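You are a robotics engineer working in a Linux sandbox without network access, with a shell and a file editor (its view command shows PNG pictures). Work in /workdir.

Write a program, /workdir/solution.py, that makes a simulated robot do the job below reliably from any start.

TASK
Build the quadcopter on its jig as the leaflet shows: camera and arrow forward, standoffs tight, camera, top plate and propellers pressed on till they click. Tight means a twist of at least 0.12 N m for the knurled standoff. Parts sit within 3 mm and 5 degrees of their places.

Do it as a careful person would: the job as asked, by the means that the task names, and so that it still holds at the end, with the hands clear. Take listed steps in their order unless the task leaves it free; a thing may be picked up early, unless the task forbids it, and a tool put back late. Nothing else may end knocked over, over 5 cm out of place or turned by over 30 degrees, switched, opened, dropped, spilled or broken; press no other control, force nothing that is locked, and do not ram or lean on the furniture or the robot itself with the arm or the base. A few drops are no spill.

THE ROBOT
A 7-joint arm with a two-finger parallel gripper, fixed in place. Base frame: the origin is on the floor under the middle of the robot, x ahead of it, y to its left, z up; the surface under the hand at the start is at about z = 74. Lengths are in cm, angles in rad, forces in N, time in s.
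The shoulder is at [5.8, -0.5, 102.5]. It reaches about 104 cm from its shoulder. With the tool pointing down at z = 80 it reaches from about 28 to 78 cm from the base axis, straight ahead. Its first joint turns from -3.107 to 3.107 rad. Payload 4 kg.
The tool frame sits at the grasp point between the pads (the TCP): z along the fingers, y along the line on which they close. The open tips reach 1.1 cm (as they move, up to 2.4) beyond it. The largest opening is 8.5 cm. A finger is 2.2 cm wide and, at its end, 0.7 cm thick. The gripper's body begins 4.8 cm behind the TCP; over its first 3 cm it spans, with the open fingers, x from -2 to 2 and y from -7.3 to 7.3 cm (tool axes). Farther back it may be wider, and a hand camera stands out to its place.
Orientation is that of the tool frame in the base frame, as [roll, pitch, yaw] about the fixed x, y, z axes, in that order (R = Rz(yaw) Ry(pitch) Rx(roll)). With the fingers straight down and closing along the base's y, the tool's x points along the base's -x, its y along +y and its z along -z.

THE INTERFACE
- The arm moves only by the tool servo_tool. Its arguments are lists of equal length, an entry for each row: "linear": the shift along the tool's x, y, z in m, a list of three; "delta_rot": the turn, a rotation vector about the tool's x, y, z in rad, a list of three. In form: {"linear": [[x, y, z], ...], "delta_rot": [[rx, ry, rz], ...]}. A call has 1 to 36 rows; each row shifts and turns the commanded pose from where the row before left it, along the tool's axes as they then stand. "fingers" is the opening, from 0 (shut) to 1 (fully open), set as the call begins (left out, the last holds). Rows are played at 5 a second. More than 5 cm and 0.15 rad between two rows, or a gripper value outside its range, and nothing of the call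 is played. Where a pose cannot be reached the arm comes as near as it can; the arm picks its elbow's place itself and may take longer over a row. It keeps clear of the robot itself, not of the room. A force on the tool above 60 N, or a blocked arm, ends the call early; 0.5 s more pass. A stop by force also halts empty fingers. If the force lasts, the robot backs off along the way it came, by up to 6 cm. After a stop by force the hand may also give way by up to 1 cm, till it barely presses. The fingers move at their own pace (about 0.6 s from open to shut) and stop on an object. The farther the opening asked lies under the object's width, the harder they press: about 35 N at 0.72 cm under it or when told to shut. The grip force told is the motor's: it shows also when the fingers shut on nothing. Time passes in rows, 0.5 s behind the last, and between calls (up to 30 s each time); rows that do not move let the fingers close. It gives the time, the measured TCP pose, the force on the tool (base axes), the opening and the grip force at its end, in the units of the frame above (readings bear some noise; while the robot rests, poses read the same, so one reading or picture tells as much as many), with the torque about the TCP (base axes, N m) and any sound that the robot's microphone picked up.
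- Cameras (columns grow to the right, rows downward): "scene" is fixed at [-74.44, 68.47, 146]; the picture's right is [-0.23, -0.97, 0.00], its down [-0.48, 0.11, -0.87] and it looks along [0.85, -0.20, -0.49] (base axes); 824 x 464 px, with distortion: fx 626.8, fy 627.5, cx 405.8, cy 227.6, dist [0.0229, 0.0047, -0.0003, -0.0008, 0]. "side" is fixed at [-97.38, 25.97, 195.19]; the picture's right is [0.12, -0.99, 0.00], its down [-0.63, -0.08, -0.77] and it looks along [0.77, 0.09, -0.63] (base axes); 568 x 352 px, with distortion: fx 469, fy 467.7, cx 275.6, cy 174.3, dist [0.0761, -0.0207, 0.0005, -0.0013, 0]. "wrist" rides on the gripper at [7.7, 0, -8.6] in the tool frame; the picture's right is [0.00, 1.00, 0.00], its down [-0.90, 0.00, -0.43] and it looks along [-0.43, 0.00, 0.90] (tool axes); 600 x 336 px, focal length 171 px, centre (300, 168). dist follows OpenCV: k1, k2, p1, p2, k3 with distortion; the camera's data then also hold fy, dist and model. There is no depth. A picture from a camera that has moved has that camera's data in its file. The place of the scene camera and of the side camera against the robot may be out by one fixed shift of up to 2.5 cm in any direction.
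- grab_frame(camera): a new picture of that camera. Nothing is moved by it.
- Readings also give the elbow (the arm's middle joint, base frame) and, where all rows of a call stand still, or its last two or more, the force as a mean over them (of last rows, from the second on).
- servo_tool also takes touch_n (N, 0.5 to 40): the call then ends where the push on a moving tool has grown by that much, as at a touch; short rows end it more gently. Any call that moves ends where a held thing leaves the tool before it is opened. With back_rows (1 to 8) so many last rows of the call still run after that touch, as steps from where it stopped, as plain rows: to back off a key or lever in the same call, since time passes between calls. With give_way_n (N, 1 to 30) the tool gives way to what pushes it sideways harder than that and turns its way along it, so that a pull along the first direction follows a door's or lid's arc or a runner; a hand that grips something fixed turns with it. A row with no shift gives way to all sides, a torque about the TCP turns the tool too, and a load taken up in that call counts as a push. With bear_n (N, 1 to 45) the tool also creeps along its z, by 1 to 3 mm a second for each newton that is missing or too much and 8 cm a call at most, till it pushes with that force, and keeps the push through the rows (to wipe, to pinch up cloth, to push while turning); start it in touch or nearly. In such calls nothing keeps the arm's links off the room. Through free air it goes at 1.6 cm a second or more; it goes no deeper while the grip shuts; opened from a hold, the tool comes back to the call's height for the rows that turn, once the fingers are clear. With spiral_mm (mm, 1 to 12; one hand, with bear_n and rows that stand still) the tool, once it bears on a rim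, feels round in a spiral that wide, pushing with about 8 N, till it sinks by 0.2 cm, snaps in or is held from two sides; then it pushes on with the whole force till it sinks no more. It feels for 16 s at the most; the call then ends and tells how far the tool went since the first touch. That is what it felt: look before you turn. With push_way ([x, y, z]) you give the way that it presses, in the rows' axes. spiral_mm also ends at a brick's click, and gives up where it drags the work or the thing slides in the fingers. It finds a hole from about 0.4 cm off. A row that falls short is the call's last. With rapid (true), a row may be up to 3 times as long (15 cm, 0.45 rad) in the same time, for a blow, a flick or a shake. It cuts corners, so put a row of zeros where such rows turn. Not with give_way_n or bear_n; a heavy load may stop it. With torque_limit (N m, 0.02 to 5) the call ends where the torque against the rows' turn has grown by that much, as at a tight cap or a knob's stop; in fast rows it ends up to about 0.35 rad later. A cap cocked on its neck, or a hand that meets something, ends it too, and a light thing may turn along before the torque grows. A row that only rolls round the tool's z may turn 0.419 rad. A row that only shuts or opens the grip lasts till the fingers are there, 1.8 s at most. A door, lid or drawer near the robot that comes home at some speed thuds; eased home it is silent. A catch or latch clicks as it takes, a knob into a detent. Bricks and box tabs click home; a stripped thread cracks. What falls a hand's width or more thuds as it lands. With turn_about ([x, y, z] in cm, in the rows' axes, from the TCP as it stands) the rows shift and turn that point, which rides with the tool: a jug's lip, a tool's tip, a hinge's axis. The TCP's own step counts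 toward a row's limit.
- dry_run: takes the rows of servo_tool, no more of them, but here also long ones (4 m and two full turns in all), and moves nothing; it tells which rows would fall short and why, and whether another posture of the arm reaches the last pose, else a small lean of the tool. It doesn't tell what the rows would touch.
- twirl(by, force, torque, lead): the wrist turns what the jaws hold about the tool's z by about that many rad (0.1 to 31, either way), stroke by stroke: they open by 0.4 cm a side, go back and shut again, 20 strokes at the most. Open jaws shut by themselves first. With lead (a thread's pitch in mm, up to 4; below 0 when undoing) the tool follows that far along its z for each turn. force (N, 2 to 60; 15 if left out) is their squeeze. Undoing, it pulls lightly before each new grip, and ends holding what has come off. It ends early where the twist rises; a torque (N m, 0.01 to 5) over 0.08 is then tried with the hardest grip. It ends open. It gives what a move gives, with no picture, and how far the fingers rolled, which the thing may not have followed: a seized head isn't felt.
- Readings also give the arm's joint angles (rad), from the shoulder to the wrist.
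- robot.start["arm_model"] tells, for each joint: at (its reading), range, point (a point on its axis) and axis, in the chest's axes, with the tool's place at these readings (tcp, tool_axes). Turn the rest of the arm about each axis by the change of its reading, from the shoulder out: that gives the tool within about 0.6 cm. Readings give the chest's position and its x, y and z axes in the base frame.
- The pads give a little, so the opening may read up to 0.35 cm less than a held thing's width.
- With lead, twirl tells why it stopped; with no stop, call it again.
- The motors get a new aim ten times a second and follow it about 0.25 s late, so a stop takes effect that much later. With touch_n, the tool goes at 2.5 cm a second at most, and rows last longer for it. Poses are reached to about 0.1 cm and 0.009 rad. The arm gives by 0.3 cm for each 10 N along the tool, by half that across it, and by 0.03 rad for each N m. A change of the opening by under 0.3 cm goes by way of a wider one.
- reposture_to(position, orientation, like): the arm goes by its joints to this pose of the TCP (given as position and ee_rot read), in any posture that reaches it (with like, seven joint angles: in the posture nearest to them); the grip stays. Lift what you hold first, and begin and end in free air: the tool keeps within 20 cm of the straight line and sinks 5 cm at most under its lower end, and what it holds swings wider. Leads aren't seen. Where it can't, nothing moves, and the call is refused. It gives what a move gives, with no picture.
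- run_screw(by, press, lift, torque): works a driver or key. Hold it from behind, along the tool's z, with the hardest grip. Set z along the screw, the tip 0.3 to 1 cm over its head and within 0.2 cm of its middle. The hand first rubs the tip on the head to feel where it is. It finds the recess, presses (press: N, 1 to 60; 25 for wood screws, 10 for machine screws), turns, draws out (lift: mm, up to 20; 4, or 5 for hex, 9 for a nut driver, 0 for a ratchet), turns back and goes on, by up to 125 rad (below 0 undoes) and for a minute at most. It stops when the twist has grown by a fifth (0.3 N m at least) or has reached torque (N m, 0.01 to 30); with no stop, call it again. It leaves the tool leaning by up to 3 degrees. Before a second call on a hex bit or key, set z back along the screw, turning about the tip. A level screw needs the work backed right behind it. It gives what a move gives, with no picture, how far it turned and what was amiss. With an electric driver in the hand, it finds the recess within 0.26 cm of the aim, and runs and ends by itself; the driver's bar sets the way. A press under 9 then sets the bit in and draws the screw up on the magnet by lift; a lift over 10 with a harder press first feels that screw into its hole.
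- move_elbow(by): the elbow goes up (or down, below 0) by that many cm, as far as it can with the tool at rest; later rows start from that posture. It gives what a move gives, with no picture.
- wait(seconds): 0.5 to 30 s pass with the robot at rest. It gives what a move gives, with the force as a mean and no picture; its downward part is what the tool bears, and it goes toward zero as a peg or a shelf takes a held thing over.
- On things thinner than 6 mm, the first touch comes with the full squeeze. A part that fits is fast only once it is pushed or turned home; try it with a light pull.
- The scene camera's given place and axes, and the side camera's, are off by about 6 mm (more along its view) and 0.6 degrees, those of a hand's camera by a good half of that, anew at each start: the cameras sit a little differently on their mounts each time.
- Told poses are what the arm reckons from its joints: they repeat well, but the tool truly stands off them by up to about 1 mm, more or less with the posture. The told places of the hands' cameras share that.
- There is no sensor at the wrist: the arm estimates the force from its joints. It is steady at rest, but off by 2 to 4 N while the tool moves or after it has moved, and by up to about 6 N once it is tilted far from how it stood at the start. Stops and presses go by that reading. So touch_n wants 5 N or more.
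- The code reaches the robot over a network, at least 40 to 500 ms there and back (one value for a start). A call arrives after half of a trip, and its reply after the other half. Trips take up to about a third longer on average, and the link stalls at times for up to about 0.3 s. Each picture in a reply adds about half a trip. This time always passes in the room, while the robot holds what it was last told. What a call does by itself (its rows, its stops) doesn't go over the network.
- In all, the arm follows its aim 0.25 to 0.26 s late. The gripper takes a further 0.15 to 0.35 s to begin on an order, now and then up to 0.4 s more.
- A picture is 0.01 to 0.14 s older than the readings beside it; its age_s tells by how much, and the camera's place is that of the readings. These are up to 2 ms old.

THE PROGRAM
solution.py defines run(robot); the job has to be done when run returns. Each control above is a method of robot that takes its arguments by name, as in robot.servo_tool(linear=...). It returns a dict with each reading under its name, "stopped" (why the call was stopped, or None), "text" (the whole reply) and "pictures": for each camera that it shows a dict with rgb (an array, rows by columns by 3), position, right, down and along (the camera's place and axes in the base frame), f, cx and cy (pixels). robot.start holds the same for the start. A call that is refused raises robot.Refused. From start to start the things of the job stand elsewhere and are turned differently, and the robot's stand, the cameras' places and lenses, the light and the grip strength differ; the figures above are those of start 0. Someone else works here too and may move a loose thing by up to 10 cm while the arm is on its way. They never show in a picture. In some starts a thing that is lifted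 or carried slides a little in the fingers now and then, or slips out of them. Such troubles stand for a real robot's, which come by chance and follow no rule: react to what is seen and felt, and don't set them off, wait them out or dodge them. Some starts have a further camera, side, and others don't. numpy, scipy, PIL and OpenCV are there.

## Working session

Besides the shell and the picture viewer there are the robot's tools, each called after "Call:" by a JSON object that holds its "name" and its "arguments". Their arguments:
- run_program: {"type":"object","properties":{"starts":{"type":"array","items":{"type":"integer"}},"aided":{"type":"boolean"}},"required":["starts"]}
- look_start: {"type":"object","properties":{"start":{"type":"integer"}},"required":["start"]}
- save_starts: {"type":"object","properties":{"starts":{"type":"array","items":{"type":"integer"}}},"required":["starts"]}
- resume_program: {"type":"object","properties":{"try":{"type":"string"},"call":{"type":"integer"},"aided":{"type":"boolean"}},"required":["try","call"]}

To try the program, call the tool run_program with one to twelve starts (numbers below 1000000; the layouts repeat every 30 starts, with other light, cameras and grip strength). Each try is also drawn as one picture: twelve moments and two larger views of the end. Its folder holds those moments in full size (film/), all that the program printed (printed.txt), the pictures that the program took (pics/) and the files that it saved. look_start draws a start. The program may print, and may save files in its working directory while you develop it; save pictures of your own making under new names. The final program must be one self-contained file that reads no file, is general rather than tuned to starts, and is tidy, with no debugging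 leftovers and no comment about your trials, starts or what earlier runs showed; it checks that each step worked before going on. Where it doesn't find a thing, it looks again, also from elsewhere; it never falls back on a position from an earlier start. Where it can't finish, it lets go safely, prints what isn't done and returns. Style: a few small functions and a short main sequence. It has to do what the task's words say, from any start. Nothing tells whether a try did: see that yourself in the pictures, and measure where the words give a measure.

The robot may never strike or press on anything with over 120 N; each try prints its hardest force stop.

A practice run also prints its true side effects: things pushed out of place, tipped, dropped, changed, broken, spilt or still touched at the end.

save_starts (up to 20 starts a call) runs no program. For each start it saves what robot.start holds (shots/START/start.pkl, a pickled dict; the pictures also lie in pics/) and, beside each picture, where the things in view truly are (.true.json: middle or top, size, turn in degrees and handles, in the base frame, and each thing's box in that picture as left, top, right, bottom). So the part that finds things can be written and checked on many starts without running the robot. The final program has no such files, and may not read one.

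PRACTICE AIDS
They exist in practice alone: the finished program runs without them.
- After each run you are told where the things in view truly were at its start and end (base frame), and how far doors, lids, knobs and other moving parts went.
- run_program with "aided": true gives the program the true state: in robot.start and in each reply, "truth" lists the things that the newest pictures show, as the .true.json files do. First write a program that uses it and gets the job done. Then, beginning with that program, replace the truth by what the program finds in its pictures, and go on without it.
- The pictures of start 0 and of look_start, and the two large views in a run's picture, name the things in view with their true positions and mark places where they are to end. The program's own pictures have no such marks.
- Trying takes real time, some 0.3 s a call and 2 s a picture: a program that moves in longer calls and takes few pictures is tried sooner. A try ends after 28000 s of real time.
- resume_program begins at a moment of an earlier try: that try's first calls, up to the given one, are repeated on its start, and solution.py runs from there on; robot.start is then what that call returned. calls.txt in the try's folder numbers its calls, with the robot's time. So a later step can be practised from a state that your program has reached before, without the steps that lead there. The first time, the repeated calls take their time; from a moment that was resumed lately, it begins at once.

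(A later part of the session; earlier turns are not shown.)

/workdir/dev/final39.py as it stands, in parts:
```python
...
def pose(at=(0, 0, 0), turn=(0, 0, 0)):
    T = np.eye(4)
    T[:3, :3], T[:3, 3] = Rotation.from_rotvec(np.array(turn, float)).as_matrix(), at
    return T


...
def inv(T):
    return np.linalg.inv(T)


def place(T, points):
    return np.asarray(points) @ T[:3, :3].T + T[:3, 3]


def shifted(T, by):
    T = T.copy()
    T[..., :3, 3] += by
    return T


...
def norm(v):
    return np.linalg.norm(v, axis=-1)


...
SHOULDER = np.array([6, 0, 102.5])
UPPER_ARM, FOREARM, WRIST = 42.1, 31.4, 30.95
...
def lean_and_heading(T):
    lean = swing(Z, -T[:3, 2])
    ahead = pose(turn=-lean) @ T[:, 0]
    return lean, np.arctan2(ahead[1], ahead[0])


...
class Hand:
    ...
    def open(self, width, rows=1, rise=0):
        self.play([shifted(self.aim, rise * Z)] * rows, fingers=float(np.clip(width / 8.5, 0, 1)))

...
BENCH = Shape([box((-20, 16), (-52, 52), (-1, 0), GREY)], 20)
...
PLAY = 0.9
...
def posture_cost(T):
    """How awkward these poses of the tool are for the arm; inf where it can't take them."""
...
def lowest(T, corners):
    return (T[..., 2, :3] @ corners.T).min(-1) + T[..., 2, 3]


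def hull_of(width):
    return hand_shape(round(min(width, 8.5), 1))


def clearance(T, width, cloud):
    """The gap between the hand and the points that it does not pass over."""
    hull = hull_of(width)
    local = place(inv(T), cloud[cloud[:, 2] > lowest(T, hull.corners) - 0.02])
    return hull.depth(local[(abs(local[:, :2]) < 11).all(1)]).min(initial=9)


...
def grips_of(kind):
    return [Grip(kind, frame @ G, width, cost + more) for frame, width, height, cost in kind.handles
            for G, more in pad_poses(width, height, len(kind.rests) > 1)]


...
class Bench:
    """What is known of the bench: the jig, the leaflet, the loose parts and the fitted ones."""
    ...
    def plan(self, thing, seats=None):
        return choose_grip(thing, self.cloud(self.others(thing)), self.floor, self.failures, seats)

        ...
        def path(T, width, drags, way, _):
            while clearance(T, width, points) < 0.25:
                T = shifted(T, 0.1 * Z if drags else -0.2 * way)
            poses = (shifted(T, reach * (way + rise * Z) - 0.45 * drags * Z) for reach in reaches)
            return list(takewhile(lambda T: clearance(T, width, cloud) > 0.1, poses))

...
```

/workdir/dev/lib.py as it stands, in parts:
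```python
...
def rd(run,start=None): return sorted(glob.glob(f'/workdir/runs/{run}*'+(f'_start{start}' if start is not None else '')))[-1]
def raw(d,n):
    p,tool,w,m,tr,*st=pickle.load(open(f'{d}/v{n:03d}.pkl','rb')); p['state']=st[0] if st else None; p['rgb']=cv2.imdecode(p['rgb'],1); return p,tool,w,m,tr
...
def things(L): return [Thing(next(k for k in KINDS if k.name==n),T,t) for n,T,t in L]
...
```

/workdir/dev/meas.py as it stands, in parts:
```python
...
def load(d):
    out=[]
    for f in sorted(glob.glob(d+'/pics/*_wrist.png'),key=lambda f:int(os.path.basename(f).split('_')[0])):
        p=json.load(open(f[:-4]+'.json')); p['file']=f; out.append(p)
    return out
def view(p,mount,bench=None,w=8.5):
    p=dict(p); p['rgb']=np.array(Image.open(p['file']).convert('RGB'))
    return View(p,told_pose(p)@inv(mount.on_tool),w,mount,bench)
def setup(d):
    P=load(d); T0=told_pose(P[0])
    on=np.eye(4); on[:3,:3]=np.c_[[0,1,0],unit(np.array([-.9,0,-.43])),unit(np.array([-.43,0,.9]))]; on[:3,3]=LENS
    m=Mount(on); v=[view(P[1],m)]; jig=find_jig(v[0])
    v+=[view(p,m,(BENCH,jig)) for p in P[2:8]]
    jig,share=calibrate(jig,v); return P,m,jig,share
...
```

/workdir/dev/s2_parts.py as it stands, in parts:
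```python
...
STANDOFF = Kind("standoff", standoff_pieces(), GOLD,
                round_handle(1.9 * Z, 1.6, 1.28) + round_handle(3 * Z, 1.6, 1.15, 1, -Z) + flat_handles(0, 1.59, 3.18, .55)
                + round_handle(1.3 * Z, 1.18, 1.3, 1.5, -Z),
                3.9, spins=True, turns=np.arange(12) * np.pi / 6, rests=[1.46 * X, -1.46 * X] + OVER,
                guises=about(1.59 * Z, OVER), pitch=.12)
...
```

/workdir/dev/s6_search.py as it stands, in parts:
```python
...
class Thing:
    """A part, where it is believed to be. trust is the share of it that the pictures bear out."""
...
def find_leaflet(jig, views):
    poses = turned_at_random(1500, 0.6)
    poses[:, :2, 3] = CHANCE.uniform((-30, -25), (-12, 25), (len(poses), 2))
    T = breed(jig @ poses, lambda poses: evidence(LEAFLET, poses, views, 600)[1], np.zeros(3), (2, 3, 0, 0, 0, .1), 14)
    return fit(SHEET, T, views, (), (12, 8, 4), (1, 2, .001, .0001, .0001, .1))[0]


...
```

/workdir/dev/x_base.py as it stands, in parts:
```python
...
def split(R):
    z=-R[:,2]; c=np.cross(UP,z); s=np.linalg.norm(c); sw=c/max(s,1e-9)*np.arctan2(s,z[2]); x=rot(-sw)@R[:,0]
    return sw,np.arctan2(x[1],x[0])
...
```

View /workdir/runs/039_start86/film.png

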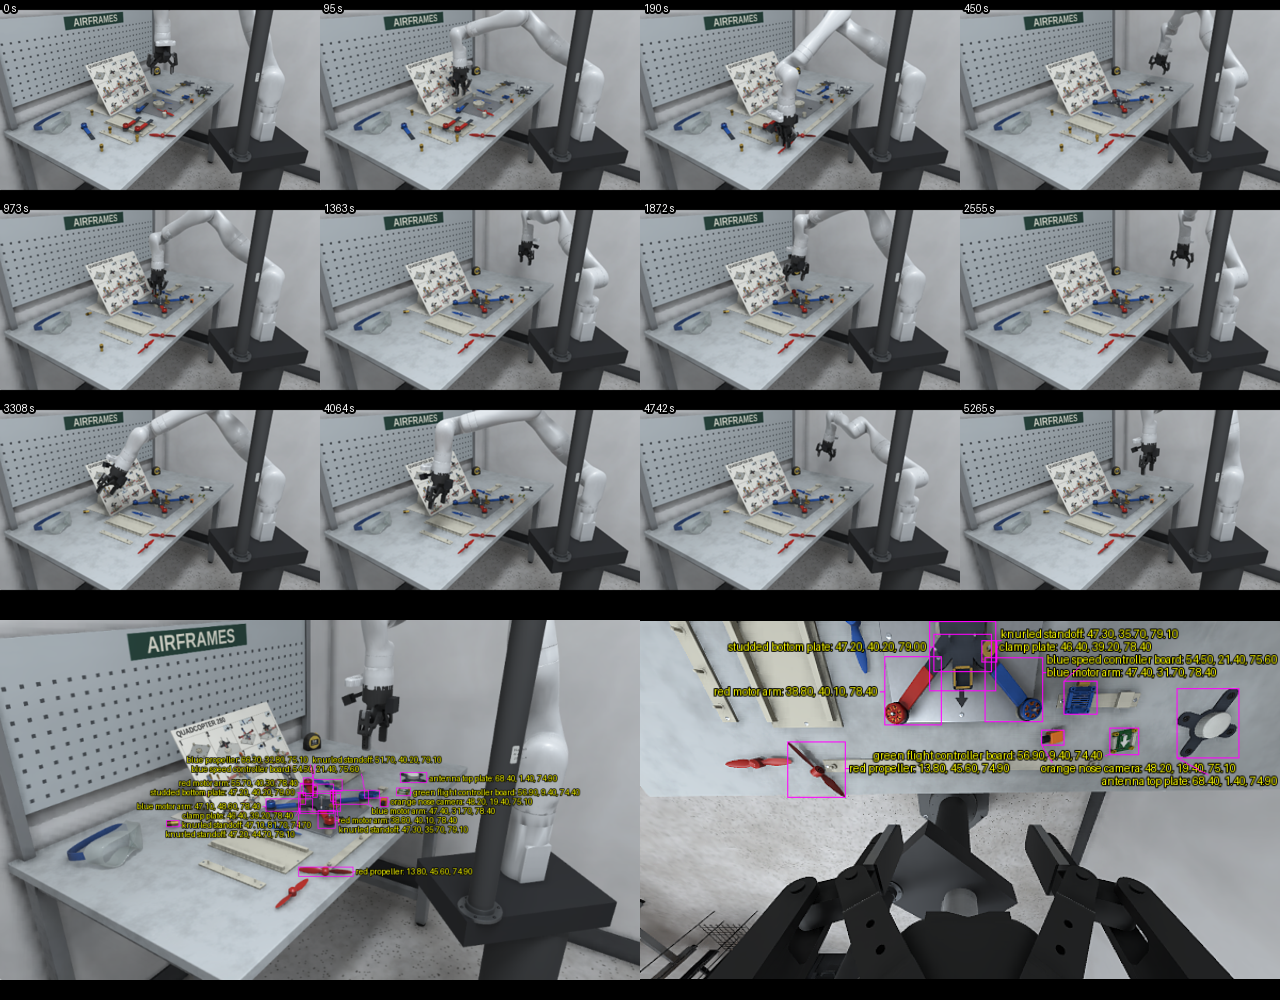

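View /workdir/runs/039_start89/film.png

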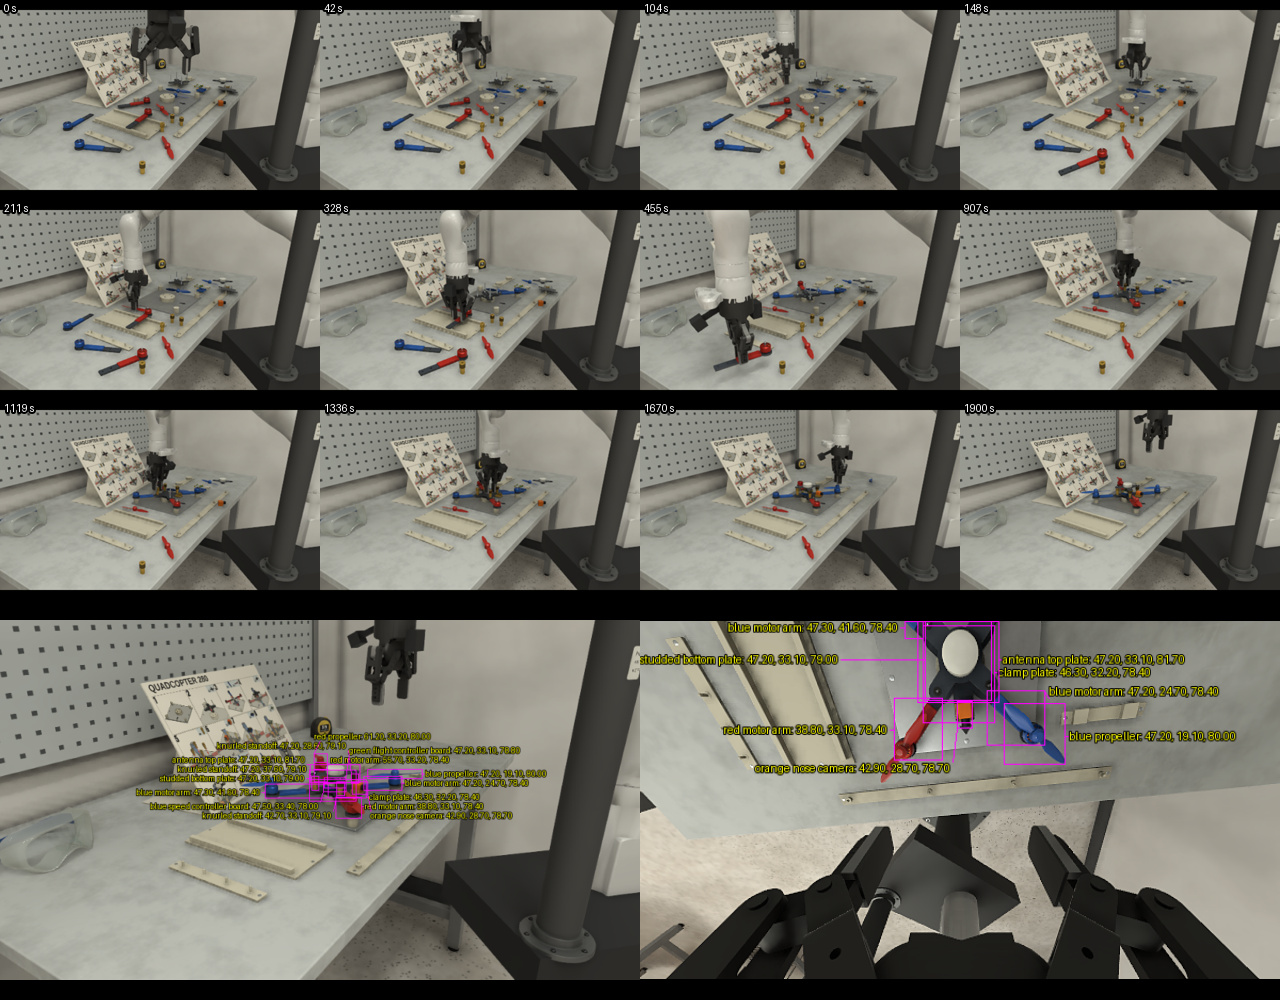

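```bash
cd /workdir/dev; ls ../runs/039_start86/film | head -20; cat meas.py | head -30; cat > q.py <<'E'
import json,glob,numpy as np,cv2,os
d='/workdir/runs/039_start86'
P=np.array([44.5,79.5,75.3])
rows=[]
for f in sorted(glob.glob(d+'/pics/*wrist.json'),key=lambda f:int(os.path.basename(f).split('_')[0])):
    j=json.load(open(f)); C=np.array(j['position']); v=P-C
    x,y,z=v@j['right'],v@j['down'],v@j['along']
    if z<=0: continue
    u,w=j['cx']+j['f']*x/z,j['cy']+j['f']*y/z
    if 25<u<575 and 20<w<230 and np.linalg.norm(v)<62: rows.append((int(os.path.basename(f).split('_')[0]),u,w,np.linalg.norm(v),z,f))
print([(r[0],int(r[3])) for r in rows[:70]])
ims=[]
for n,u,w,dist,z,f in rows[:48]:
    im=cv2.imread(f[:-5]+'.png'); r=max(12,int(171*9/z))
    c=cv2.getRectSubPix(im,(2*r,2*r),(u,w)); c=cv2.resize(c,(160,160),interpolation=cv2.INTER_CUBIC); cv2.putText(c,str(n),(2,14),0,.5,(255,0,255),1); ims.append(c)
while len(ims)%8: ims.append(np.zeros((160,160,3),np.uint8))
cv2.imwrite('/tmp/a.png',np.vstack([np.hstack(ims[k:k+8]) for k in range(0,len(ims),8)]))
E
python3 q.py
```

```text
00_0s.png
01_95s.png
02_190s.png
03_450s.png
04_973s.png
05_1363s.png
06_1872s.png
07_2555s.png
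08_3308s.png
09_4064s.png
10_4742s.png
11_5265s.png
from lib import *
import lib
lib.note=lambda *a:0
from PIL import Image
def load(d):
    out=[]
    for f in sorted(glob.glob(d+'/pics/*_wrist.png'),key=lambda f:int(os.path.basename(f).split('_')[0])):
        p=json.load(open(f[:-4]+'.json')); p['file']=f; out.append(p)
    return out
def view(p,mount,bench=None,w=8.5):
    p=dict(p); p['rgb']=np.array(Image.open(p['file']).convert('RGB'))
    return View(p,told_pose(p)@inv(mount.on_tool),w,mount,bench)
def setup(d):
    P=load(d); T0=told_pose(P[0])
    on=np.eye(4); on[:3,:3]=np.c_[[0,1,0],unit(np.array([-.9,0,-.43])),unit(np.array([-.43,0,.9]))]; on[:3,3]=LENS
    m=Mount(on); v=[view(P[1],m)]; jig=find_jig(v[0])
    v+=[view(p,m,(BENCH,jig)) for p in P[2:8]]
    jig,share=calibrate(jig,v); return P,m,jig,share
if __name__=='__main__':
  for s in sys.argv[2:]:
    d=rd(sys.argv[1],s); P,m,jig,share=setup(d); print(s,fp(jig),round(share,2))
    air=[Thing(k,jig@T) for k,T in STEPS]; fixed=[(JIG,jig),(RACKS,jig)]
    V=[(int(os.path.basename(p['file'])[:-10]),p) for p in P[-70:]]
    for k in range(4):
        arm,prop=air[1+k],air[14+k]; row=[]
        for n,p in V:
            C=told_pose(p)
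            if norm((C[:3,3]-prop.middle)[:2])>14 or C[2,3]>101: continue
            v=view(p,m,(BENCH,jig))
            T,sh=fit(arm.shape,arm.T,[v],fixed+bodies(t for t in air[:14] if t is not arm),(4,3,2),(.05,.05,.01,1e-4,1e-4,.05))
[(0, 55), (26, 51), (28, 45), (118, 44), (201, 27), (228, 47), (234, 43), (244, 21), (384, 25), (386, 23), (388, 19), (396, 24), (398, 27), (400, 21), (423, 32), (441, 25), (443, 25), (445, 20), (453, 23), (455, 27), (457, 29), (470, 24), (472, 30), (474, 23), (476, 29), (478, 38), (480, 31), (482, 24), (484, 29), (486, 23), (488, 30), (490, 38), (492, 30), (597, 51), (599, 45), (654, 52), (656, 44), (658, 40), (666, 34), (670, 28), (679, 32), (683, 35), (685, 24), (687, 27), (689, 22), (691, 34), (693, 37), (695, 28), (697, 34), (699, 37), (701, 28), (703, 34), (705, 37), (707, 28), (726, 51), (728, 45), (783, 52), (785, 44), (787, 40), (796, 35), (800, 28), (808, 32), (812, 35), (814, 24), (816, 27), (818, 22), (820, 34), (822, 37), (824, 28), (826, 34)]
```

View /tmp/a.png

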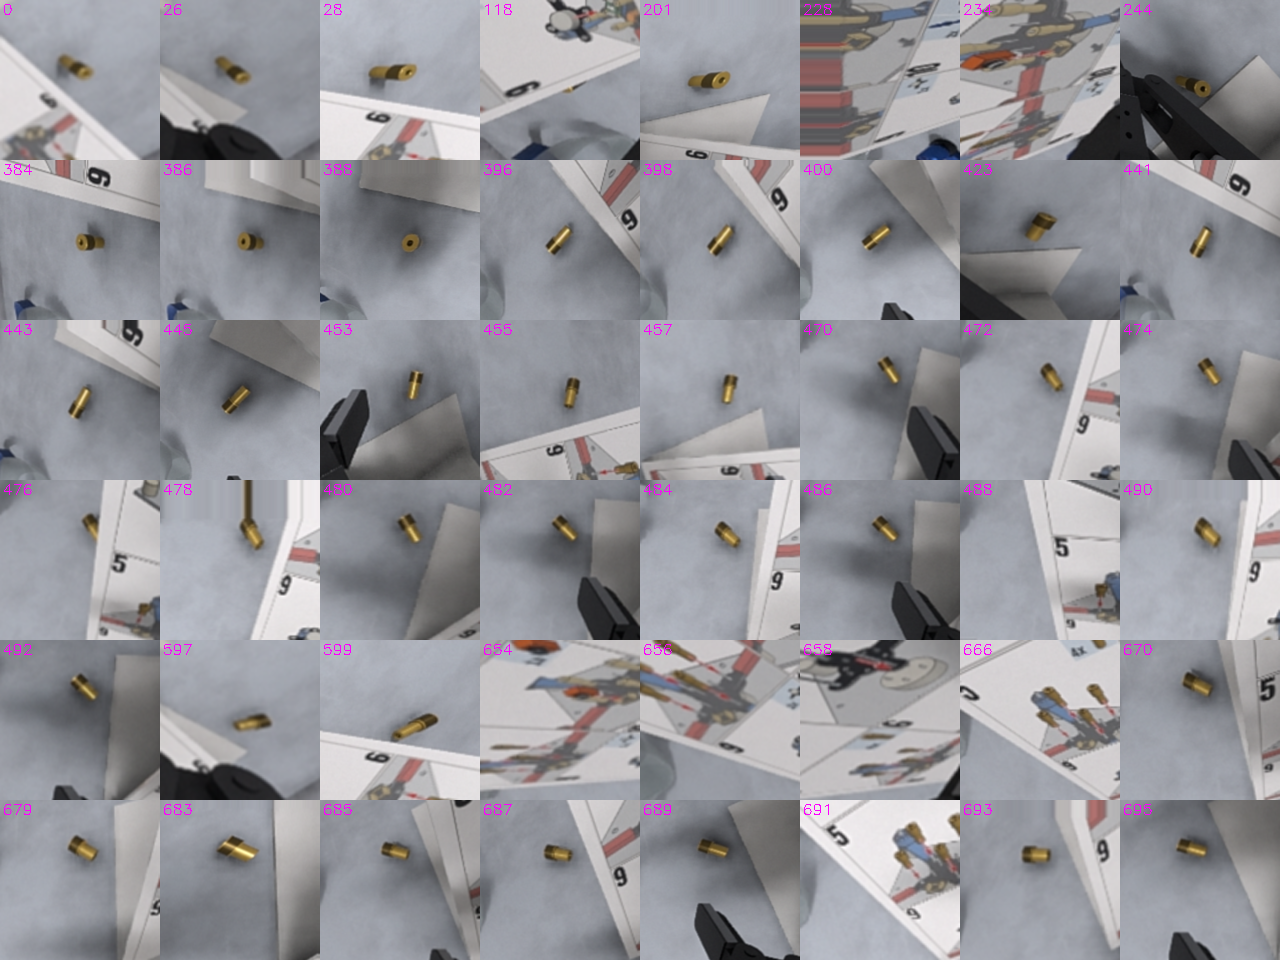

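```bash
cd /workdir/dev; sed -n '380,402p;438,458p' ../runs/039_start86/calls.txt | cut -c1-150; grep -n "def shove" -A32 s8_act.py; sed -n 1,10p s7_plan.py; sed -n 55,330p s7_plan.py
```

```text
380 783.6 s grab_frame
381 784.7 s servo_tool
382 785.6 s servo_tool
383 789.9 s servo_tool
384 850.1 s twirl
385 920.8 s twirl
386 972.9 s twirl
387 974.0 s servo_tool
388 975.0 s servo_tool
389 975.2 s grab_frame
390 978.9 s servo_tool
391 979.1 s grab_frame
392 981.1 s servo_tool
393 981.2 s grab_frame
394 982.9 s servo_tool
395 983.1 s grab_frame
396 989.7 s servo_tool
397 991.4 s servo_tool
398 993.2 s servo_tool
399 996.3 s servo_tool
400 997.6 s servo_tool
401 999.7 s servo_tool
402 1001.4 s servo_tool
438 1060.2 s servo_tool
439 1060.4 s grab_frame
440 1062.5 s servo_tool
441 1062.7 s grab_frame
442 1065.4 s servo_tool
443 1065.6 s grab_frame
444 1067.4 s servo_tool
445 1067.6 s grab_frame
446 1069.2 s servo_tool
447 1069.3 s grab_frame
448 1073.2 s servo_tool
449 1074.3 s servo_tool
450 1074.5 s grab_frame
451 1075.8 s servo_tool
452 1077.7 s servo_tool
453 1079.0 s servo_tool
454 1080.7 s servo_tool
455 1082.2 s servo_tool
456 1084.1 s servo_tool
457 1084.3 s grab_frame
458 1087.2 s servo_tool
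277:    def shove(self, thing, ways, rise=0.0):
278-        """Move a part with the fingertips; a rising stroke tips it over. Tells whether there was room for that."""
279-        stroke = self.bench.stroke(thing, ways, rise)
280-        if stroke is None:
281-            return False
282-        start, end, width, drags = stroke
283-        hand, back = self.hand, -start[:3, 2]
284-        note(' shove', rise, width, drags, fp(inv(self.bench.jig) @ thing.T), fp(inv(self.bench.jig) @ start), ((end - start)[:3, 3] @ self.bench.jig[:3, :3]).round(1))  #dev
285-        above = shifted(start, 0.8 * drags * Z)
286-        self.travel(self.raised(above, CARRY, back), fingers=width / 8.5)
287-        self.move(shifted(above, 3 * back), step=2.5)
288-        if self.feel(above, 0.5) < 0.3:
289-            if drags:
290-                path = between(above, shifted(above, (end - start)[:3, 3]), 0.25)
291-                hand.play([above] * 14 + path, bear_n=6, push_way=(-above[2, :3]).tolist())
292-                note('  dragged', hand.force.round(0), (hand.tool - end)[:3, 3].round(2), extra(hand))  #dev
293-            else:
294-                self.feel(end, 0.25)
295-        self.withdraw()
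296-        return True
297-
298-    def topple(self, thing):
299-        """Push over a propeller that stands on its nose."""
300-        across = unit(np.cross(thing.T[:3, 0], Z))
301-        return self.shove(thing, [way for way in (across, -across) if way @ thing.T[:3, 2] < 0.2], 0.65)
302-
303-    def recover(self):
304-        """Get the hand free and empty, and see what lies under it."""
305-        for _ in range(3):
306-            with suppress(Trouble):
307-                if self.load and not self.slipped:
308-                    return self.put_aside(look=False)
309-        if self.load and not self.slipped:


# ---------------------------------------------------------------- planning

CARRY = 9.5
PLAY = 0.9
STEEPEST = 1.0
AROUND = np.arange(16) * np.pi / 8
MAP_CORNER, MAP_CELL, MAP_SIZE = np.array([-32, -67]), 0.5, (124, 268)

def crowding(T, width, cloud):
    """The cost of working the fingers here; inf where they would hit something."""
    room = min(clearance(T, width + PLAY, cloud), clearance(T, width, cloud))
    return np.inf if room < 0.08 else 1.5 * ramp(room, 0.7, 0) ** 2


def cheapest(costs, more, patience):
    """The index at which cost and further cost are least, or None. The further cost is worked out only where it matters."""
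    best, least = None, np.inf
    for i in np.argsort(costs)[:patience]:
        if costs[i] >= least:
            break
        if (total := costs[i] + more(i)) < least:
            best, least = i, total
    return best


def grounded(T, shape, level=0):
    return shifted(T, (level - lowest(T, shape.corners)) * Z)


def setting_down(kind, held, width, give=0.0):
    """The most upright way to let go of a held part on the bench: its pose then, the rest it falls to, and the cost."""
    for rest, steepest in product(kind.rests, STEEPEST + give - np.arange(4) * 0.06):
        lean = swing(-(rest @ inv(held))[:3, 2], Z)
        excess = max(norm(lean) - steepest, 0)
        T = grounded(pose(turn=unit(lean) * excess) @ rest, kind.shape)
        steady = max(kind.steady, 0.4 * (tilt_of(rest) > 0.1))
        if excess < steady + 0.06 + give and lowest(T @ inv(held), hull_of(width).corners) > -0.08 - 3 * give:
            return T, rest, tilt_of(rest) + 0.5 * excess
    return grounded(kind.rests[0], kind.shape), kind.rests[0], np.inf


class Grip:
    """A pose of the tool in a part's frame."""

    def __init__(self, kind, T, width, cost):
        self.kind, self.pose, self.width = kind, T, width
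        self.lean = np.arccos(np.clip(-T[2, 2], -1, 1))
        blind = T[:2, 0] @ T[:2, 3] > 5
        self.cost = cost + 0.3 * blind

    @cached_property
    def extra(self):
        """What it costs if the grip can't stand the part upright; inf if the hand would hit the part itself."""
        cloud = place(inv(self.pose), self.kind.shape.cloud)
        if any(hull_of(self.width + play).depth(cloud).min() < room for play, room in ((0, -.05), (.3, .03), (PLAY, .03))):
            return np.inf
        return 2 * setting_down(self.kind, inv(self.pose), self.width)[2]


@lru_cache(None)
def pad_poses(width, height, steep):
    """Poses of the tool on a handle, leaning about the line of closing, each with what it costs."""
    line, poses = np.linspace(0.01, height, 12)[:, None] * Z, []
    for flip, lean in product((0, np.pi), np.arange(-9, 10) * np.pi / 18):
        T = yawed(flip) @ DOWN @ pose(turn=lean * Y)
        low = -np.sign(T[2, 0] + 1e-9)
        corner, inward = (1.1 * low, 0, reach_of_tips(width)), -low * np.sign(T[0, 0])
        aslant = steep and abs(lean) > 0.6
        offsets = (.9, .6, .3, -.3, -.6) if aslant else [max(0.3, 1.1 - 1.7 * abs(lean))] * int(abs(lean) < 0.9)
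        for offset, level in product(offsets, (-.4, 0, .2, .4, .6)[1 - aslant:]):
            G = pose((-inward * offset, 0, level * height)) @ T @ inv(pose(corner))
            on_pad = place(inv(G), line)
            share = np.mean((abs(on_pad[:, 0]) < 1.11) & (on_pad[:, 2] < corner[2]))
            if share > 0.3:
                poses.append((G, 0.5 * abs(lean) + 3 * (1 - share) ** 2 + 0.2 * abs(level)))
    return poses


@lru_cache(None)
def grips_of(kind):
    return [Grip(kind, frame @ G, width, cost + more) for frame, width, height, cost in kind.handles
            for G, more in pad_poses(width, height, len(kind.rests) > 1)]


def righting_grips(kind, rest):
    """Poses of the tool, one of each direction, that take a part from this rest and can stand it upright."""
    rest, poses = grounded(rest, kind.shape), {}
    for grip in grips_of(kind):
        direction = tuple(grip.pose[:3, :3].round(2).ravel())
        if direction not in poses and grip.lean < STEEPEST + kind.steady + 0.06:
            if lowest(rest @ grip.pose, hull_of(grip.width).corners) > 0.05 and grip.extra < 1.5:
                poses[direction] = rest @ grip.pose
    return np.reshape(list(poses.values()), (-1, 4, 4))


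@lru_cache(None)
def pushers():
    """Openings and poses of the tool for a push along x at the origin: with both fingers shut, or with one of them alone."""
    both = [(0, tool_pose((0, 0, 0), quarter) @ pose(turn=lean * Y) @ pose(-reach_of_tips(0) * Z))
            for quarter, lean in product(QUARTERS, (0, .4, -.4, .8, -.8))]
    alone = [(8.5, tool_pose((0, 0, 0), side * np.pi / 2, -lean * Y) @ pose((0, side * 4.25, -reach_of_tips(8.5))))
             for side, lean in product((1, -1), (0, .6, .8, 1))]
    return both + alone


Plan = namedtuple("Plan", "grip seat cost")
Stroke = namedtuple("Stroke", "start end width drags")


def choose_grip(thing, cloud, floor, failures, seats=None):
    """The cheapest grip on the thing. With seats, only one that also works at one of them."""
    limit = 0.01 if thing.kind is STANDOFF else 0.36
    grips = [grip for grip in grips_of(thing.kind) if seats is None or grip.lean < limit]
    if seats is not None and any(sits_over(thing, seat) for seat in seats):
        seats = seats[[np.argmax(seats[:, :3, 0] @ thing.T[:3, 0])]]
    poses = np.array([grip.pose for grip in grips])
    tools = thing.T @ poses
    costs = [grip.cost for grip in grips] + posture_cost(tools) + 0.1 * posture_cost(shifted(tools, 3 * Z))
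    for T in failures:
        costs += 1.2 * (norm(tools[:, :3, 3] - T[:3, 3]) < 1.5) * (abs(tools[:, :3, 1] @ T[:3, 1]) > 0.95)
    there = np.zeros((1, len(grips)))
    if seats is not None:
        there = posture_cost(seats[:, None] @ poses) + posture_cost(shifted(seats[:, None] @ poses, 3 * Z))
    near = cloud[norm(cloud - thing.middle) < 40]
    pressed = pose(-0.3 * thing.kind.clicks * Z)  # Fingertips that meet the airframe keep a part from clicking.
    best = Plan(None, None, np.inf)
    for i in np.argsort(costs + there.min(0)):
        grip = grips[i]
        if costs[i] + there[:, i].min() >= best.cost:
            break
        if lowest(tools[i], hull_of(grip.width).corners) < floor or costs[i] + grip.extra >= best.cost:
            continue
        cost = costs[i] + grip.extra + crowding(tools[i], grip.width, near)
        for k in np.argsort(there[:, i]):
            if cost + there[k, i] < best.cost:
                seat = None if seats is None else seats[k]
                total = cost + there[k, i] + (0 if seat is None else crowding(seat @ pressed @ grip.pose, grip.width, cloud))
                if total < best.cost:
                    best = Plan(grip, seat, total)
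    return best


def sits_over(thing, seat):
    """Whether the part is already on the studs, pins or socket of its seat."""
    off = gap(thing.T, seat, thing.shape.middle)
    turned = 0 if thing.kind.spins else abs(off[5])
    return norm(off[:2]) < 0.25 and -0.4 < off[2] < thing.kind.entry and tilt_of(thing.T) < 0.12 and turned < 0.08


def overhang(upper, lower):
    """How many points of one thing lie over the other."""
    if norm(upper.middle - lower.middle) > upper.shape.radius + lower.shape.radius:
        return 0
    eye, points = place(inv(lower.T), lower.middle + 1000 * Z), place(inv(lower.T), upper.cloud)
    distance = lower.shape.cast(eye, unit(points - eye))[0]
    return np.sum(np.isfinite(distance) & (distance > norm(points - eye)))


class Bench:
    """What is known of the bench: the jig, the leaflet, the loose parts and the fitted ones."""

    def __init__(self, jig, leaflet):
        self.jig, self.leaflet, self.floor = jig, leaflet, jig[2, 3]
        self.loose, self.built, self.lifted = [], [], []
        self.failures, self.doubts, self.bad_spots, self.mishaps = [], [], [], []
        self.fixed = [(JIG, jig), (RACKS, jig)]
        self.fixed_cloud = np.vstack([place(T, shape.cloud) for shape, T in [*self.fixed, (LEAFLET_ROOM, leaflet)]])
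        self.airframe = [Thing(kind, jig @ seat) for kind, seat in STEPS]

    def bodies(self, without=None):
        return self.fixed + bodies(thing for thing in self.built + self.loose if thing is not without)

    def cloud(self, things):
        return np.vstack([self.fixed_cloud, *(thing.cloud for thing in self.built + things)])

    def others(self, thing):
        return [other for other in self.loose if other is not thing]

    def wanted(self):
        return Counter(kind for kind, _ in STEPS) - Counter(thing.kind for thing in self.built)

    def update(self, views, point=None, radius=65):
        """Find the loose parts anew, all of them or those round a point."""
        middle = np.zeros(2) if point is None else place(inv(self.jig), point)[:2]
        low, high = np.maximum(middle - radius, (-30, -64)), np.minimum(middle + radius, (25, 64))
        near = [thing for thing in self.loose if abs(place(inv(self.jig), thing.middle)[:2] - middle).max() < radius]
        far = [thing for thing in self.loose if thing not in near]
        seated = self.seated(views) if abs(middle).max() < radius else []
        for view in views:
            view.confine([(BENCH_TOP, self.jig)])
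            view.disregard([(LEAFLET_ROOM, self.leaflet), (CLUTTER, self.jig), *bodies(self.built + seated + far)])
        unseen = self.wanted() - Counter(thing.kind for thing in far if thing.trust > 0.4 and not self.doubted(thing))
        fresh = seated + detect(self.wanted(), views, self.jig, low, (*high, 8 if self.built else 4),
                                self.fixed + bodies(self.built + far), near, set(self.wanted()) - set(unseen))
        ranked = sorted(fresh + far, key=lambda thing: self.doubted(thing) - thing.trust - 0.25 * (thing in fresh))
        self.loose = [thing for kind, count in self.wanted().items() for thing in [t for t in ranked if t.kind is kind][:count]]
        return [thing for thing in fresh if thing in self.loose]

    def seated(self, views):
        """The next plate or board, if it lies on its seat. A search misses it there, since it leaves the airframe out."""
        seat = self.airframe[len(self.built)]
        if seat.kind not in (CLAMP, CONTROLLER, FLIGHT, TOP):
            return []
        views = best_views(views, seat.middle)
        T, share = identify(seat, views, self.fixed + bodies(self.built), self.floor)
        off = gap(T, seat.T, seat.shape.middle)
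        colours = evidence(CRADLE if seat.kind is CLAMP else seat.shape, T[None], views)[1][0]
        note(' seated?', fm(off), 'sup %.2f col %.2f' % (share, colours))  #dev
        return [Thing(seat.kind, T, share)] if share > 0.35 and colours > 0.1 and off[2] > -0.4 and norm(off[:2]) < 3 else []

    def doubted(self, thing):
        """Whether eyes or fingers have twice failed to find such a part here."""
        return sum(doubt.kind is thing.kind and norm(doubt.middle - thing.middle) < 2.5 for doubt in self.doubts) > 1

    def lying_on(self, thing):
        return [other for other in self.others(thing) if overhang(other, thing) > max(3, overhang(thing, other))]

    def plan(self, thing, seats=None):
        return choose_grip(thing, self.cloud(self.others(thing)), self.floor, self.failures, seats)

    def first_to_move(self, thing, waiting=()):
        """The part that has to go first for this one to come free: itself, one on it, one beside it, or None."""
        hindering, free = self.lying_on(thing), self.plan(thing).grip is not None
        if not free and (grip := choose_grip(thing, self.cloud([]), self.floor, self.failures).grip):
            hindering += sorted(self.others(thing), key=lambda t: clearance(thing.T @ grip.pose, grip.width + PLAY, t.cloud))[:1]
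        for other in hindering:
            if other not in waiting and (first := self.first_to_move(other, (*waiting, thing))):
                return first
        return thing if free else None

    def in_the_way(self, seat):
        """The loose parts that are on the jig or close to a seat."""
        def on_jig(thing):
            return abs(place(inv(self.jig), thing.cloud)[:, :2]).max(1).min() < 9.5

        return [t for t in self.loose if (on_jig(t) or seat.distance(t.cloud).min() < 1) and not self.doubted(t)]

    def scraping(self, points, shift, things):
        """How much the points come up against the jig, the airframe and these things on a straight way."""
        cloud = self.cloud(things)
        path = points + np.linspace(0, shift, 2 + int(norm(shift) / 0.4))[:, None]
        gaps = KDTree(cloud[cloud[:, 2] > points[:, 2].min() + 0.3]).query(path, distance_upper_bound=3)[0]
        return np.exp(-gaps / 0.4).sum() / len(points)

    def way_out(self, points):
        """The shifts that bring these points off a peg and out from under the airframe, if they are under it."""
        roof = self.heights(bodies(self.built), -1)
        shifts = [polar(reach, angle) for reach in np.arange(0, 14, 0.5) for angle in AROUND]
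        free = [shift for shift in shifts if (points[:, 2] > roof[self.cells(points + shift)]).all()]
        if points[:, 2].min() > self.floor + 2.2 or not free or not free[0].any():
            return []
        airframe = KDTree(np.vstack([thing.cloud for thing in self.built]))
        rise = next((z for z in (1, 0.6, 0.3) if airframe.query(points + z * Z)[0].min() > 0.3), 0.15) * Z
        return [rise, min(free[:80], key=lambda shift: self.scraping(points + rise, shift, self.loose))]

    def stroke(self, thing, ways, rise):
        """The best stroke that pushes the thing from behind or drags it by its top. None if the fingers have no room."""
        others, points = self.others(thing), thing.cloud
        cloud, bottom, top = self.cloud(others), points[:, 2].min(), points[:, 2].max()
        cloud = cloud[(cloud[:, 2] > bottom + 0.2) & (norm(cloud - thing.middle) < 30)]
        contacts = [(False, side * Y, bottom + share * min(top - bottom, 2), 0.1 * share + 0.4 * abs(side))
                    for side, share in product((0, .9, -.9, 1.8, -1.8), (.25, .55))]
        contacts += [(True, np.array([ahead, side, 0]), top - 0.6, 0.4 + 9 * rise + 0.3 * (ahead + abs(side)))
                     for ahead, side in product((0, .7, 1.4), (0, .9, -.9))]
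        reaches, tree, tries, costs = np.arange(8) * 0.4, KDTree(cloud[:, :2]), [], []
        for way in ways:
            gaps = tree.query((points + reaches[:, None, None] * way)[..., :2])[0]
            hemmed = 2 * (3 - np.minimum(gaps, 3).mean(1)) + 0.2 * reaches[::-1]
            toll = self.scraping(points, 2 * way, others) + hemmed.min() + CHANCE.uniform(0, 0.5)
            frame = pose(thing.middle, np.arctan2(way[1], way[0]) * Z)
            for (width, T), (drags, offset, level, cost) in product(pushers(), contacts):
                start = grounded(frame @ shifted(T, offset), hull_of(width), level)
                tries.append((start, width, drags, way, hemmed - hemmed.min()))
                costs.append(toll + cost + rise * abs(T[0, 1]) + 0.04 * width)

        def path(T, width, drags, way, _):
            while clearance(T, width, points) < 0.25:
                T = shifted(T, 0.1 * Z if drags else -0.2 * way)
            poses = (shifted(T, reach * (way + rise * Z) - 0.45 * drags * Z) for reach in reaches)
            return list(takewhile(lambda T: clearance(T, width, cloud) > 0.1, poses))

        def shortfall(i):
            poses, (_, width, drags, _, losses) = path(*tries[i]), tries[i]
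            if len(poses) < 3 or clearance(poses[2], width, points) > 0:
```

```bash
cd /workdir/dev; grep -n "LEAFLET" s*.py | cut -c1-220; grep -n "def find_leaflet" -A28 s5_find.py; ls ../runs/036_start56/*.txt; grep -n "== standoff" -A14 ../runs/036_start56/log.txt | cut -c1-170 | grep -n "==\|plan\|fit\|first\|!!" | head -30
```

```text
s6_search.py:6:RACKS, LEAFLET, LEAFLET_ROOM = Shape(rack_pieces(), 0.4), Shape(leaflet_pieces(), 0.7), Shape(leaflet_room(), 1.5)
s6_search.py:91:    T = breed(jig @ poses, lambda poses: evidence(LEAFLET, poses, views, 600)[1], np.zeros(3), (2, 3, 0, 0, 0, .1), 14)
s7_plan.py:213:        self.fixed_cloud = np.vstack([place(T, shape.cloud) for shape, T in [*self.fixed, (LEAFLET_ROOM, leaflet)]])
s7_plan.py:237:            view.disregard([(LEAFLET_ROOM, self.leaflet), (CLUTTER, self.jig), *bodies(self.built + seated + far)])
s8_act.py:34:        return LEAFLET_ROOM.depth(place(inv(self.bench.leaflet) @ T, points)).min() > 0.5
s8_act.py:110:            if self.clears_leaflet(goal) and (shift > 10 or LEAFLET_ROOM.depth(sight).min() > 1):
../runs/036_start56/calls.txt
../runs/036_start56/log.txt
../runs/036_start56/printed.txt
1:101:[91] == standoff t 564 cpu 41
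2:102-[94]  fit standoff (-24.3 -29.7 0.06 y-160 t2) sup 0.96 
3:103-[94]  plan aside at -1.3 1.3 3.5 w 1.6 lean 60 cost 1.96
6:106-[95]  fit standoff (-24.3 -29.7 0.06 y-160 t1) sup 0.97 
14:114-[100]  fit standoff (11.9 -36.5 0.03 y-166 t1) sup 0.92 
15:115-[100]  plan direct at 0.0 0.0 4.3 w 1.6 lean 0 cost 0.07
17:126:[104] == standoff t 852 cpu 43
18:127-[107]  fit standoff (-2.8 -38.5 0.49 y-82 t0) sup 0.87 
19:128-[107]  plan direct at 0.0 0.0 4.3 w 1.6 lean 0 cost 0.29
21:130-[108]  fit standoff (-2.8 -38.5 0.47 y-84 t0) sup 0.90 
30:139:[111] == standoff t 1081 cpu 44
31:140-[114]  fit standoff (3.7 -50.5 0.04 y-150 t0) sup 0.95 
32:141-[114]  plan aside at -0.1 -0.1 4.4 w 1.6 lean 10 cost 0.46
34:143-[115]  fit standoff (3.7 -50.5 0.04 y-148 t0) sup 0.93 
39:148-[120]  fit standoff (12.0 -46.1 0.03 y1 t0) sup 0.94 
40:149-[120]  plan direct at 0.0 0.0 4.3 w 1.6 lean 0 cost 0.19
42:151-[121]  fit standoff (12.0 -46.1 0.03 y9 t0) sup 0.94 
46:160:[124] == standoff t 1354 cpu 46
47:161-[127]  fit standoff (16.0 -50.0 0.03 y169 t0) sup 0.95 
48:162-[127]  plan direct at -0.0 -0.0 4.3 w 1.6 lean 0 cost 0.28
50:164-[128]  fit standoff (16.0 -50.0 0.03 y174 t0) sup 0.95 
59:173-[131] == camera t 1594 cpu 47
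```

```bash
cd /workdir/dev; sed -n '394,424p' ../runs/039_start86/calls.txt | tr '\n' ';'; echo; grep -n "def leaflet_pieces" -A22 s2_parts.py; sed -n 84,96p s6_search.py; sed -n 330,345p s7_plan.py; grep -n "^STANDOFF" -A6 s2_parts.py; cat > q2.py <<'E'
from meas import *
d=rd('039',86); 
import glob
F=sorted(glob.glob(d+'/pics/*_wrist.png'),key=lambda f:int(os.path.basename(f).split('_')[0]))[:40]
def load(d):
    out=[]
    for f in F:
        p=json.load(open(f[:-4]+'.json')); p['file']=f; out.append(p)
    return out
import meas; meas.load=load
P,m,jig,share=setup(d); print(fp(jig),share)
views=[view(p,m,(BENCH,jig)) for p in P[2:23]]
lf=find_leaflet(jig,views); print('leaflet',fp(lf))
d2=rd('036',56); st=raw(d2,94)[0]['state']; print('56',fp(st['jig']),fp(st['leaflet']),[fp(T) for n,T,t in st['loose'] if n=='standoff'])
pickle.dump((jig,lf,st),open('/tmp/q2.pkl','wb'))
E
time OMP_NUM_THREADS=1 timeout 120 python3 q2.py
```

```text
394 982.9 s servo_tool;395 983.1 s grab_frame;396 989.7 s servo_tool;397 991.4 s servo_tool;398 993.2 s servo_tool;399 996.3 s servo_tool;400 997.6 s servo_tool;401 999.7 s servo_tool;402 1001.4 s servo_tool;403 1001.6 s grab_frame;404 1005.6 s servo_tool;405 1005.8 s grab_frame;406 1008.2 s servo_tool;407 1008.4 s grab_frame;408 1011.5 s servo_tool;409 1013.4 s servo_tool;410 1016.3 s servo_tool;411 1019.4 s servo_tool;412 1021.5 s servo_tool;413 1023.7 s servo_tool;414 1024.6 s servo_tool;415 1026.3 s servo_tool;416 1027.8 s servo_tool;417 1032.6 s reposture_to;418 1036.0 s servo_tool;419 1036.1 s grab_frame;420 1038.2 s servo_tool;421 1038.3 s grab_frame;422 1040.3 s servo_tool;423 1040.5 s grab_frame;424 1043.4 s servo_tool;
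42:def leaflet_pieces():
43-    """The lower part of the leaflet, which leans back, and the bare bench round its foot."""
44-    sides = [box((-4, 0), y, (-.1, 0), GREY) for y in ((21, 25), (-25, -21))]
45-    return [*sheet_pieces(8), box((0, 4), (-25, 25), (-.1, 0), GREY), *sides]
46-
47-
48-def leaflet_room():
49-    return [(np.array([[x, y, z] for x, z in ((.8, 0), (-14.8, 28), (-18, 28), (-18, 0)) for y in (-22, 22)]), PAPER)]
50-
51-
52-def clutter_pieces():
53-    """The room that the goggles and the tape measure take up, at the back of the bench."""
54-    return [box((-44, -27), (-59, -40), (0, 7), PAPER), box((-47, -31), (45, 61), (0, 8), PAPER)]
55-
56-
57-def bottom_pieces():
58-    return plate(2.9, 1.3, .27) + pins(DIAGONALS, 4.5, .2, (.27, 4.9))
59-
60-
61-def top_pieces():
62-    return [*plate(2.61, 1.11, .2), disc(2, (.2, 1.48), WHITE, sides=36)]
63-
64-
    poses[:, :3, :3] = (turns * Rotation.from_rotvec(CHANCE.uniform(-yaw, yaw, (count, 1)) * Z)).as_matrix()
    return poses


def find_leaflet(jig, views):
    poses = turned_at_random(1500, 0.6)
    poses[:, :2, 3] = CHANCE.uniform((-30, -25), (-12, 25), (len(poses), 2))
    T = breed(jig @ poses, lambda poses: evidence(LEAFLET, poses, views, 600)[1], np.zeros(3), (2, 3, 0, 0, 0, .1), 14)
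    return fit(SHEET, T, views, (), (12, 8, 4), (1, 2, .001, .0001, .0001, .1))[0]


def sharpness(view, points):
    """How much a view's word counts at these points."""
            if len(poses) < 3 or clearance(poses[2], width, points) > 0:
                return np.inf
            if drags and lowest(poses[0], hull_of(width).corners) < top - 0.65:
                return np.inf
            return losses[len(poses) - 1] + ramp(clearance(poses[0], width, cloud), 0.7, 0) ** 2

        best = cheapest(costs + posture_cost(np.array([T for T, *_ in tries])), shortfall, len(tries))
        if best is not None:
            poses = path(*tries[best])
            return Stroke(poses[0], poses[-1], *tries[best][1:3])

    def cells(self, points):
        """Where the points are on a map of the bench."""
        index = np.int32((place(inv(self.jig), points)[..., :2] - MAP_CORNER) / MAP_CELL)
        return tuple(np.moveaxis(np.clip(index, 0, np.array(MAP_SIZE) - 1), -1, 0))

218:STANDOFF = Kind("standoff", standoff_pieces(), GOLD,
219-                round_handle(1.9 * Z, 1.6, 1.28) + round_handle(3 * Z, 1.6, 1.15, 1, -Z) + flat_handles(0, 1.59, 3.18, .55)
220-                + round_handle(1.3 * Z, 1.18, 1.3, 1.5, -Z),
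221-                3.9, spins=True, turns=np.arange(12) * np.pi / 6, rests=[1.46 * X, -1.46 * X] + OVER,
222-                guises=about(1.59 * Z, OVER), pitch=.12)
223-CAMERA = Kind("camera", camera_pieces(), ORANGE,
224-              handle(.7 * Z, Y, 1.78, 1.34) + handle(1.4 * Z, Y, 1.78, 1.4, 0, -Z) + handle((.56, 0, .7), X, 3.04, 1.2, .8),
(47.3 40.2 74.05 y-135 t0) 0.6983345527109113
leaflet (54.6 54.3 74.04 y-133 t0)
56 (47.2 40.0 74.06 y-135 t0) (54.6 54.2 74.05 y-134 t0) ['(22.0 69.2 74.59 y82 t1)', '(8.9 73.2 74.10 y-158 t1)', '(43.3 78.2 74.10 y107 t2)', '(13.1 57.4 74.10 y89 t1)']
real	0m2.386s
user	0m2.188s
sys	0m0.100s
```

```bash
cd /workdir/dev; cat > q3.py <<'E'
from lib import *
import lib; lib.note=lambda *a:0
jig,lf,st=pickle.load(open('/tmp/q2.pkl','rb'))
for name,J,L in (('86',jig,lf),('56',st['jig'],st['leaflet'])):
  b=Bench(J,L); b.built=things(st['built'])
  for xy in ((43.3,78.2),(43.35,78.4),(43.45,78.55)):
    res=[]
    for yaw in np.arange(0,90,10):
        t=Thing(STANDOFF,pose((*xy,b.floor+.03),np.radians(yaw)*Z),1); b.loose=[t]
        p=b.plan(t); res.append('%.1f'%p.cost)
    print(name,xy,res)
b=Bench(jig,lf); b.built=things(st['built'])
t=Thing(STANDOFF,pose((43.35,78.4,b.floor+.03),.3*Z),1); b.loose=[t]
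print('in leaflet frame',place(inv(lf),t.middle))
cloud=b.cloud([]); 
grips=grips_of(STANDOFF); print(len(grips))
rows=[]
for g in grips:
    T=t.T@g.pose
    if np.isfinite(posture_cost(T)+posture_cost(shifted(T,3*Z))):
        rows.append((min(clearance(T,g.width+PLAY,cloud),clearance(T,g.width,cloud)),np.degrees(g.lean),np.degrees(lean_and_heading(T)[1]),g.extra,lowest(T,hull_of(g.width).corners)-b.floor,float(posture_cost(T)),g.cost,norm(place(T,-WRIST*Z)-SHOULDER)))
rows=np.array(sorted(rows,reverse=True)); print(len(rows)); print(rows[:25].round(2))
E
OMP_NUM_THREADS=1 timeout 200 python3 q3.py; grep -n "def round_handle" -B12 -A14 s2_parts.py; sed -n 20,42p s6_search.py >/dev/null; grep -n "def sheet_pieces" -A8 s2_parts.py
```

```text
86 (43.3, 78.2) ['2.2', '3.5', '2.0', '2.2', '3.5', '2.0', '2.2', '3.5', '2.0']
86 (43.35, 78.4) ['2.2', '2.8', '2.0', '2.2', '2.8', '2.0', '2.2', '2.8', '2.0']
86 (43.45, 78.55) ['2.3', '2.7', '2.0', '2.3', '2.7', '2.0', '2.3', '2.7', '2.0']
56 (43.3, 78.2) ['2.2', '2.8', '1.9', '2.2', '2.8', '1.9', '2.2', '2.8', '1.9']
56 (43.35, 78.4) ['2.2', '2.4', '2.0', '2.2', '2.4', '2.0', '2.2', '2.4', '2.0']
56 (43.45, 78.55) ['2.3', '2.6', '1.9', '2.3', '2.6', '1.9', '2.3', '2.6', '1.9']
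in leaflet frame [ -9.73 -24.72   1.63]
12856
397
[[   0.8    60.   -162.81     inf   -1.31    1.37    1.12   71.16]
 [   0.8    60.     17.19    0.05    1.42    1.3     1.12   71.16]
 [   0.73   60.   -162.81    0.05   -0.54    1.38    1.58   71.19]
 [   0.73   60.     17.19    0.05    2.19    1.3     1.58   71.19]
 [   0.72   60.   -162.81     inf   -1.31    1.39    0.6    71.29]
 [   0.72   60.     17.19    0.05    1.42    1.31    0.6    71.29]
 [   0.69   60.     17.19    0.05    1.93    1.31    1.04   71.22]
 [   0.69   60.   -162.81     inf   -0.8     1.38    1.04   71.22]
 [   0.59   50.     17.19    0.      1.42    1.22    1.04   72.1 ]
 [   0.59   50.   -162.81    0.      1.01    1.3     1.04   72.1 ]
 [   0.56   60.     17.19    0.05    2.19    1.33    0.9    71.45]
 [   0.56   60.   -162.81    0.05   -0.54    1.41    0.9    71.45]
 [   0.52   60.   -162.81     inf   -0.8     1.41    0.61   71.48]
 [   0.52   60.     17.19    0.05    1.93    1.33    0.61   71.48]
 [   0.52   50.     17.19    0.      1.42    1.24    0.6    72.24]
 [   0.52   50.   -162.81    0.      1.01    1.32    0.6    72.24]
 [   0.45   50.     17.19    0.      1.42    1.26    0.52   72.38]
 [   0.45   50.   -162.81    0.      1.01    1.34    0.52   72.38]
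 [   0.45   60.   -162.81     inf   -1.31    1.42    0.6    71.54]
 [   0.45   60.     17.19    0.05    1.42    1.34    0.6    71.54]
 [   0.45   60.   -162.81    0.05   -0.28    1.4     1.35   71.42]
 [   0.45   60.     17.19    0.05    2.44    1.32    1.35   71.42]
 [   0.44   60.     17.19    0.05    1.93    1.35    0.71   71.61]
 [   0.44   60.   -162.81     inf   -0.8     1.43    0.71   71.61]
 [   0.43   60.   -162.81    0.05   -0.54    1.42    1.31   71.58]]
158-
159-
160-# A handle is a pair of lines for the pads. Its frame lies midway between their lower ends, y across, z along them.
161-Handle = namedtuple("Handle", "frame width height cost")
162-
163-
164-def handle(at, across, width, height, cost=0, up=Z):
165-    frame = pose(at)
166-    frame[:3, :3] = np.c_[np.cross(across, up), across, up]
167-    return [Handle(frame, width, height, cost)]
168-
169-
170:def round_handle(at, *measures):
171-    return [h for angle in np.arange(12) * np.pi / 12 for h in handle(at, polar(1, angle), *measures)]
172-
173-
174-def pin_handles(reach, z, *measures):
175-    return [h for angle in QUARTERS for h in handle(polar(reach, angle, z), polar(1, angle + np.pi / 2), *measures)]
176-
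177-
178-def flat_handles(x, z, thick, half):
179-    """Across the thickness of a part that lies on its side."""
180-    return [h for side in (-1, 1) for h in handle((x, -side * half, z), Z, thick, 2 * half, .5, side * Y)]
181-
182-
183-def board_handles(back):
184-    corners = [h for side in (-1, 1) for h in handle(.1 * Z, unit(X + side * Y), 5, .65, 1)]
38:def sheet_pieces(height):
39-    return moved(pose(turn=-np.pi / 6 * Y), box((-.1, 0), (-21, 21), (0, height), PAPER))
40-
41-
42-def leaflet_pieces():
43-    """The lower part of the leaflet, which leans back, and the bare bench round its foot."""
44-    sides = [box((-4, 0), y, (-.1, 0), GREY) for y in ((21, 25), (-25, -21))]
45-    return [*sheet_pieces(8), box((0, 4), (-25, 25), (-.1, 0), GREY), *sides]
46-
```

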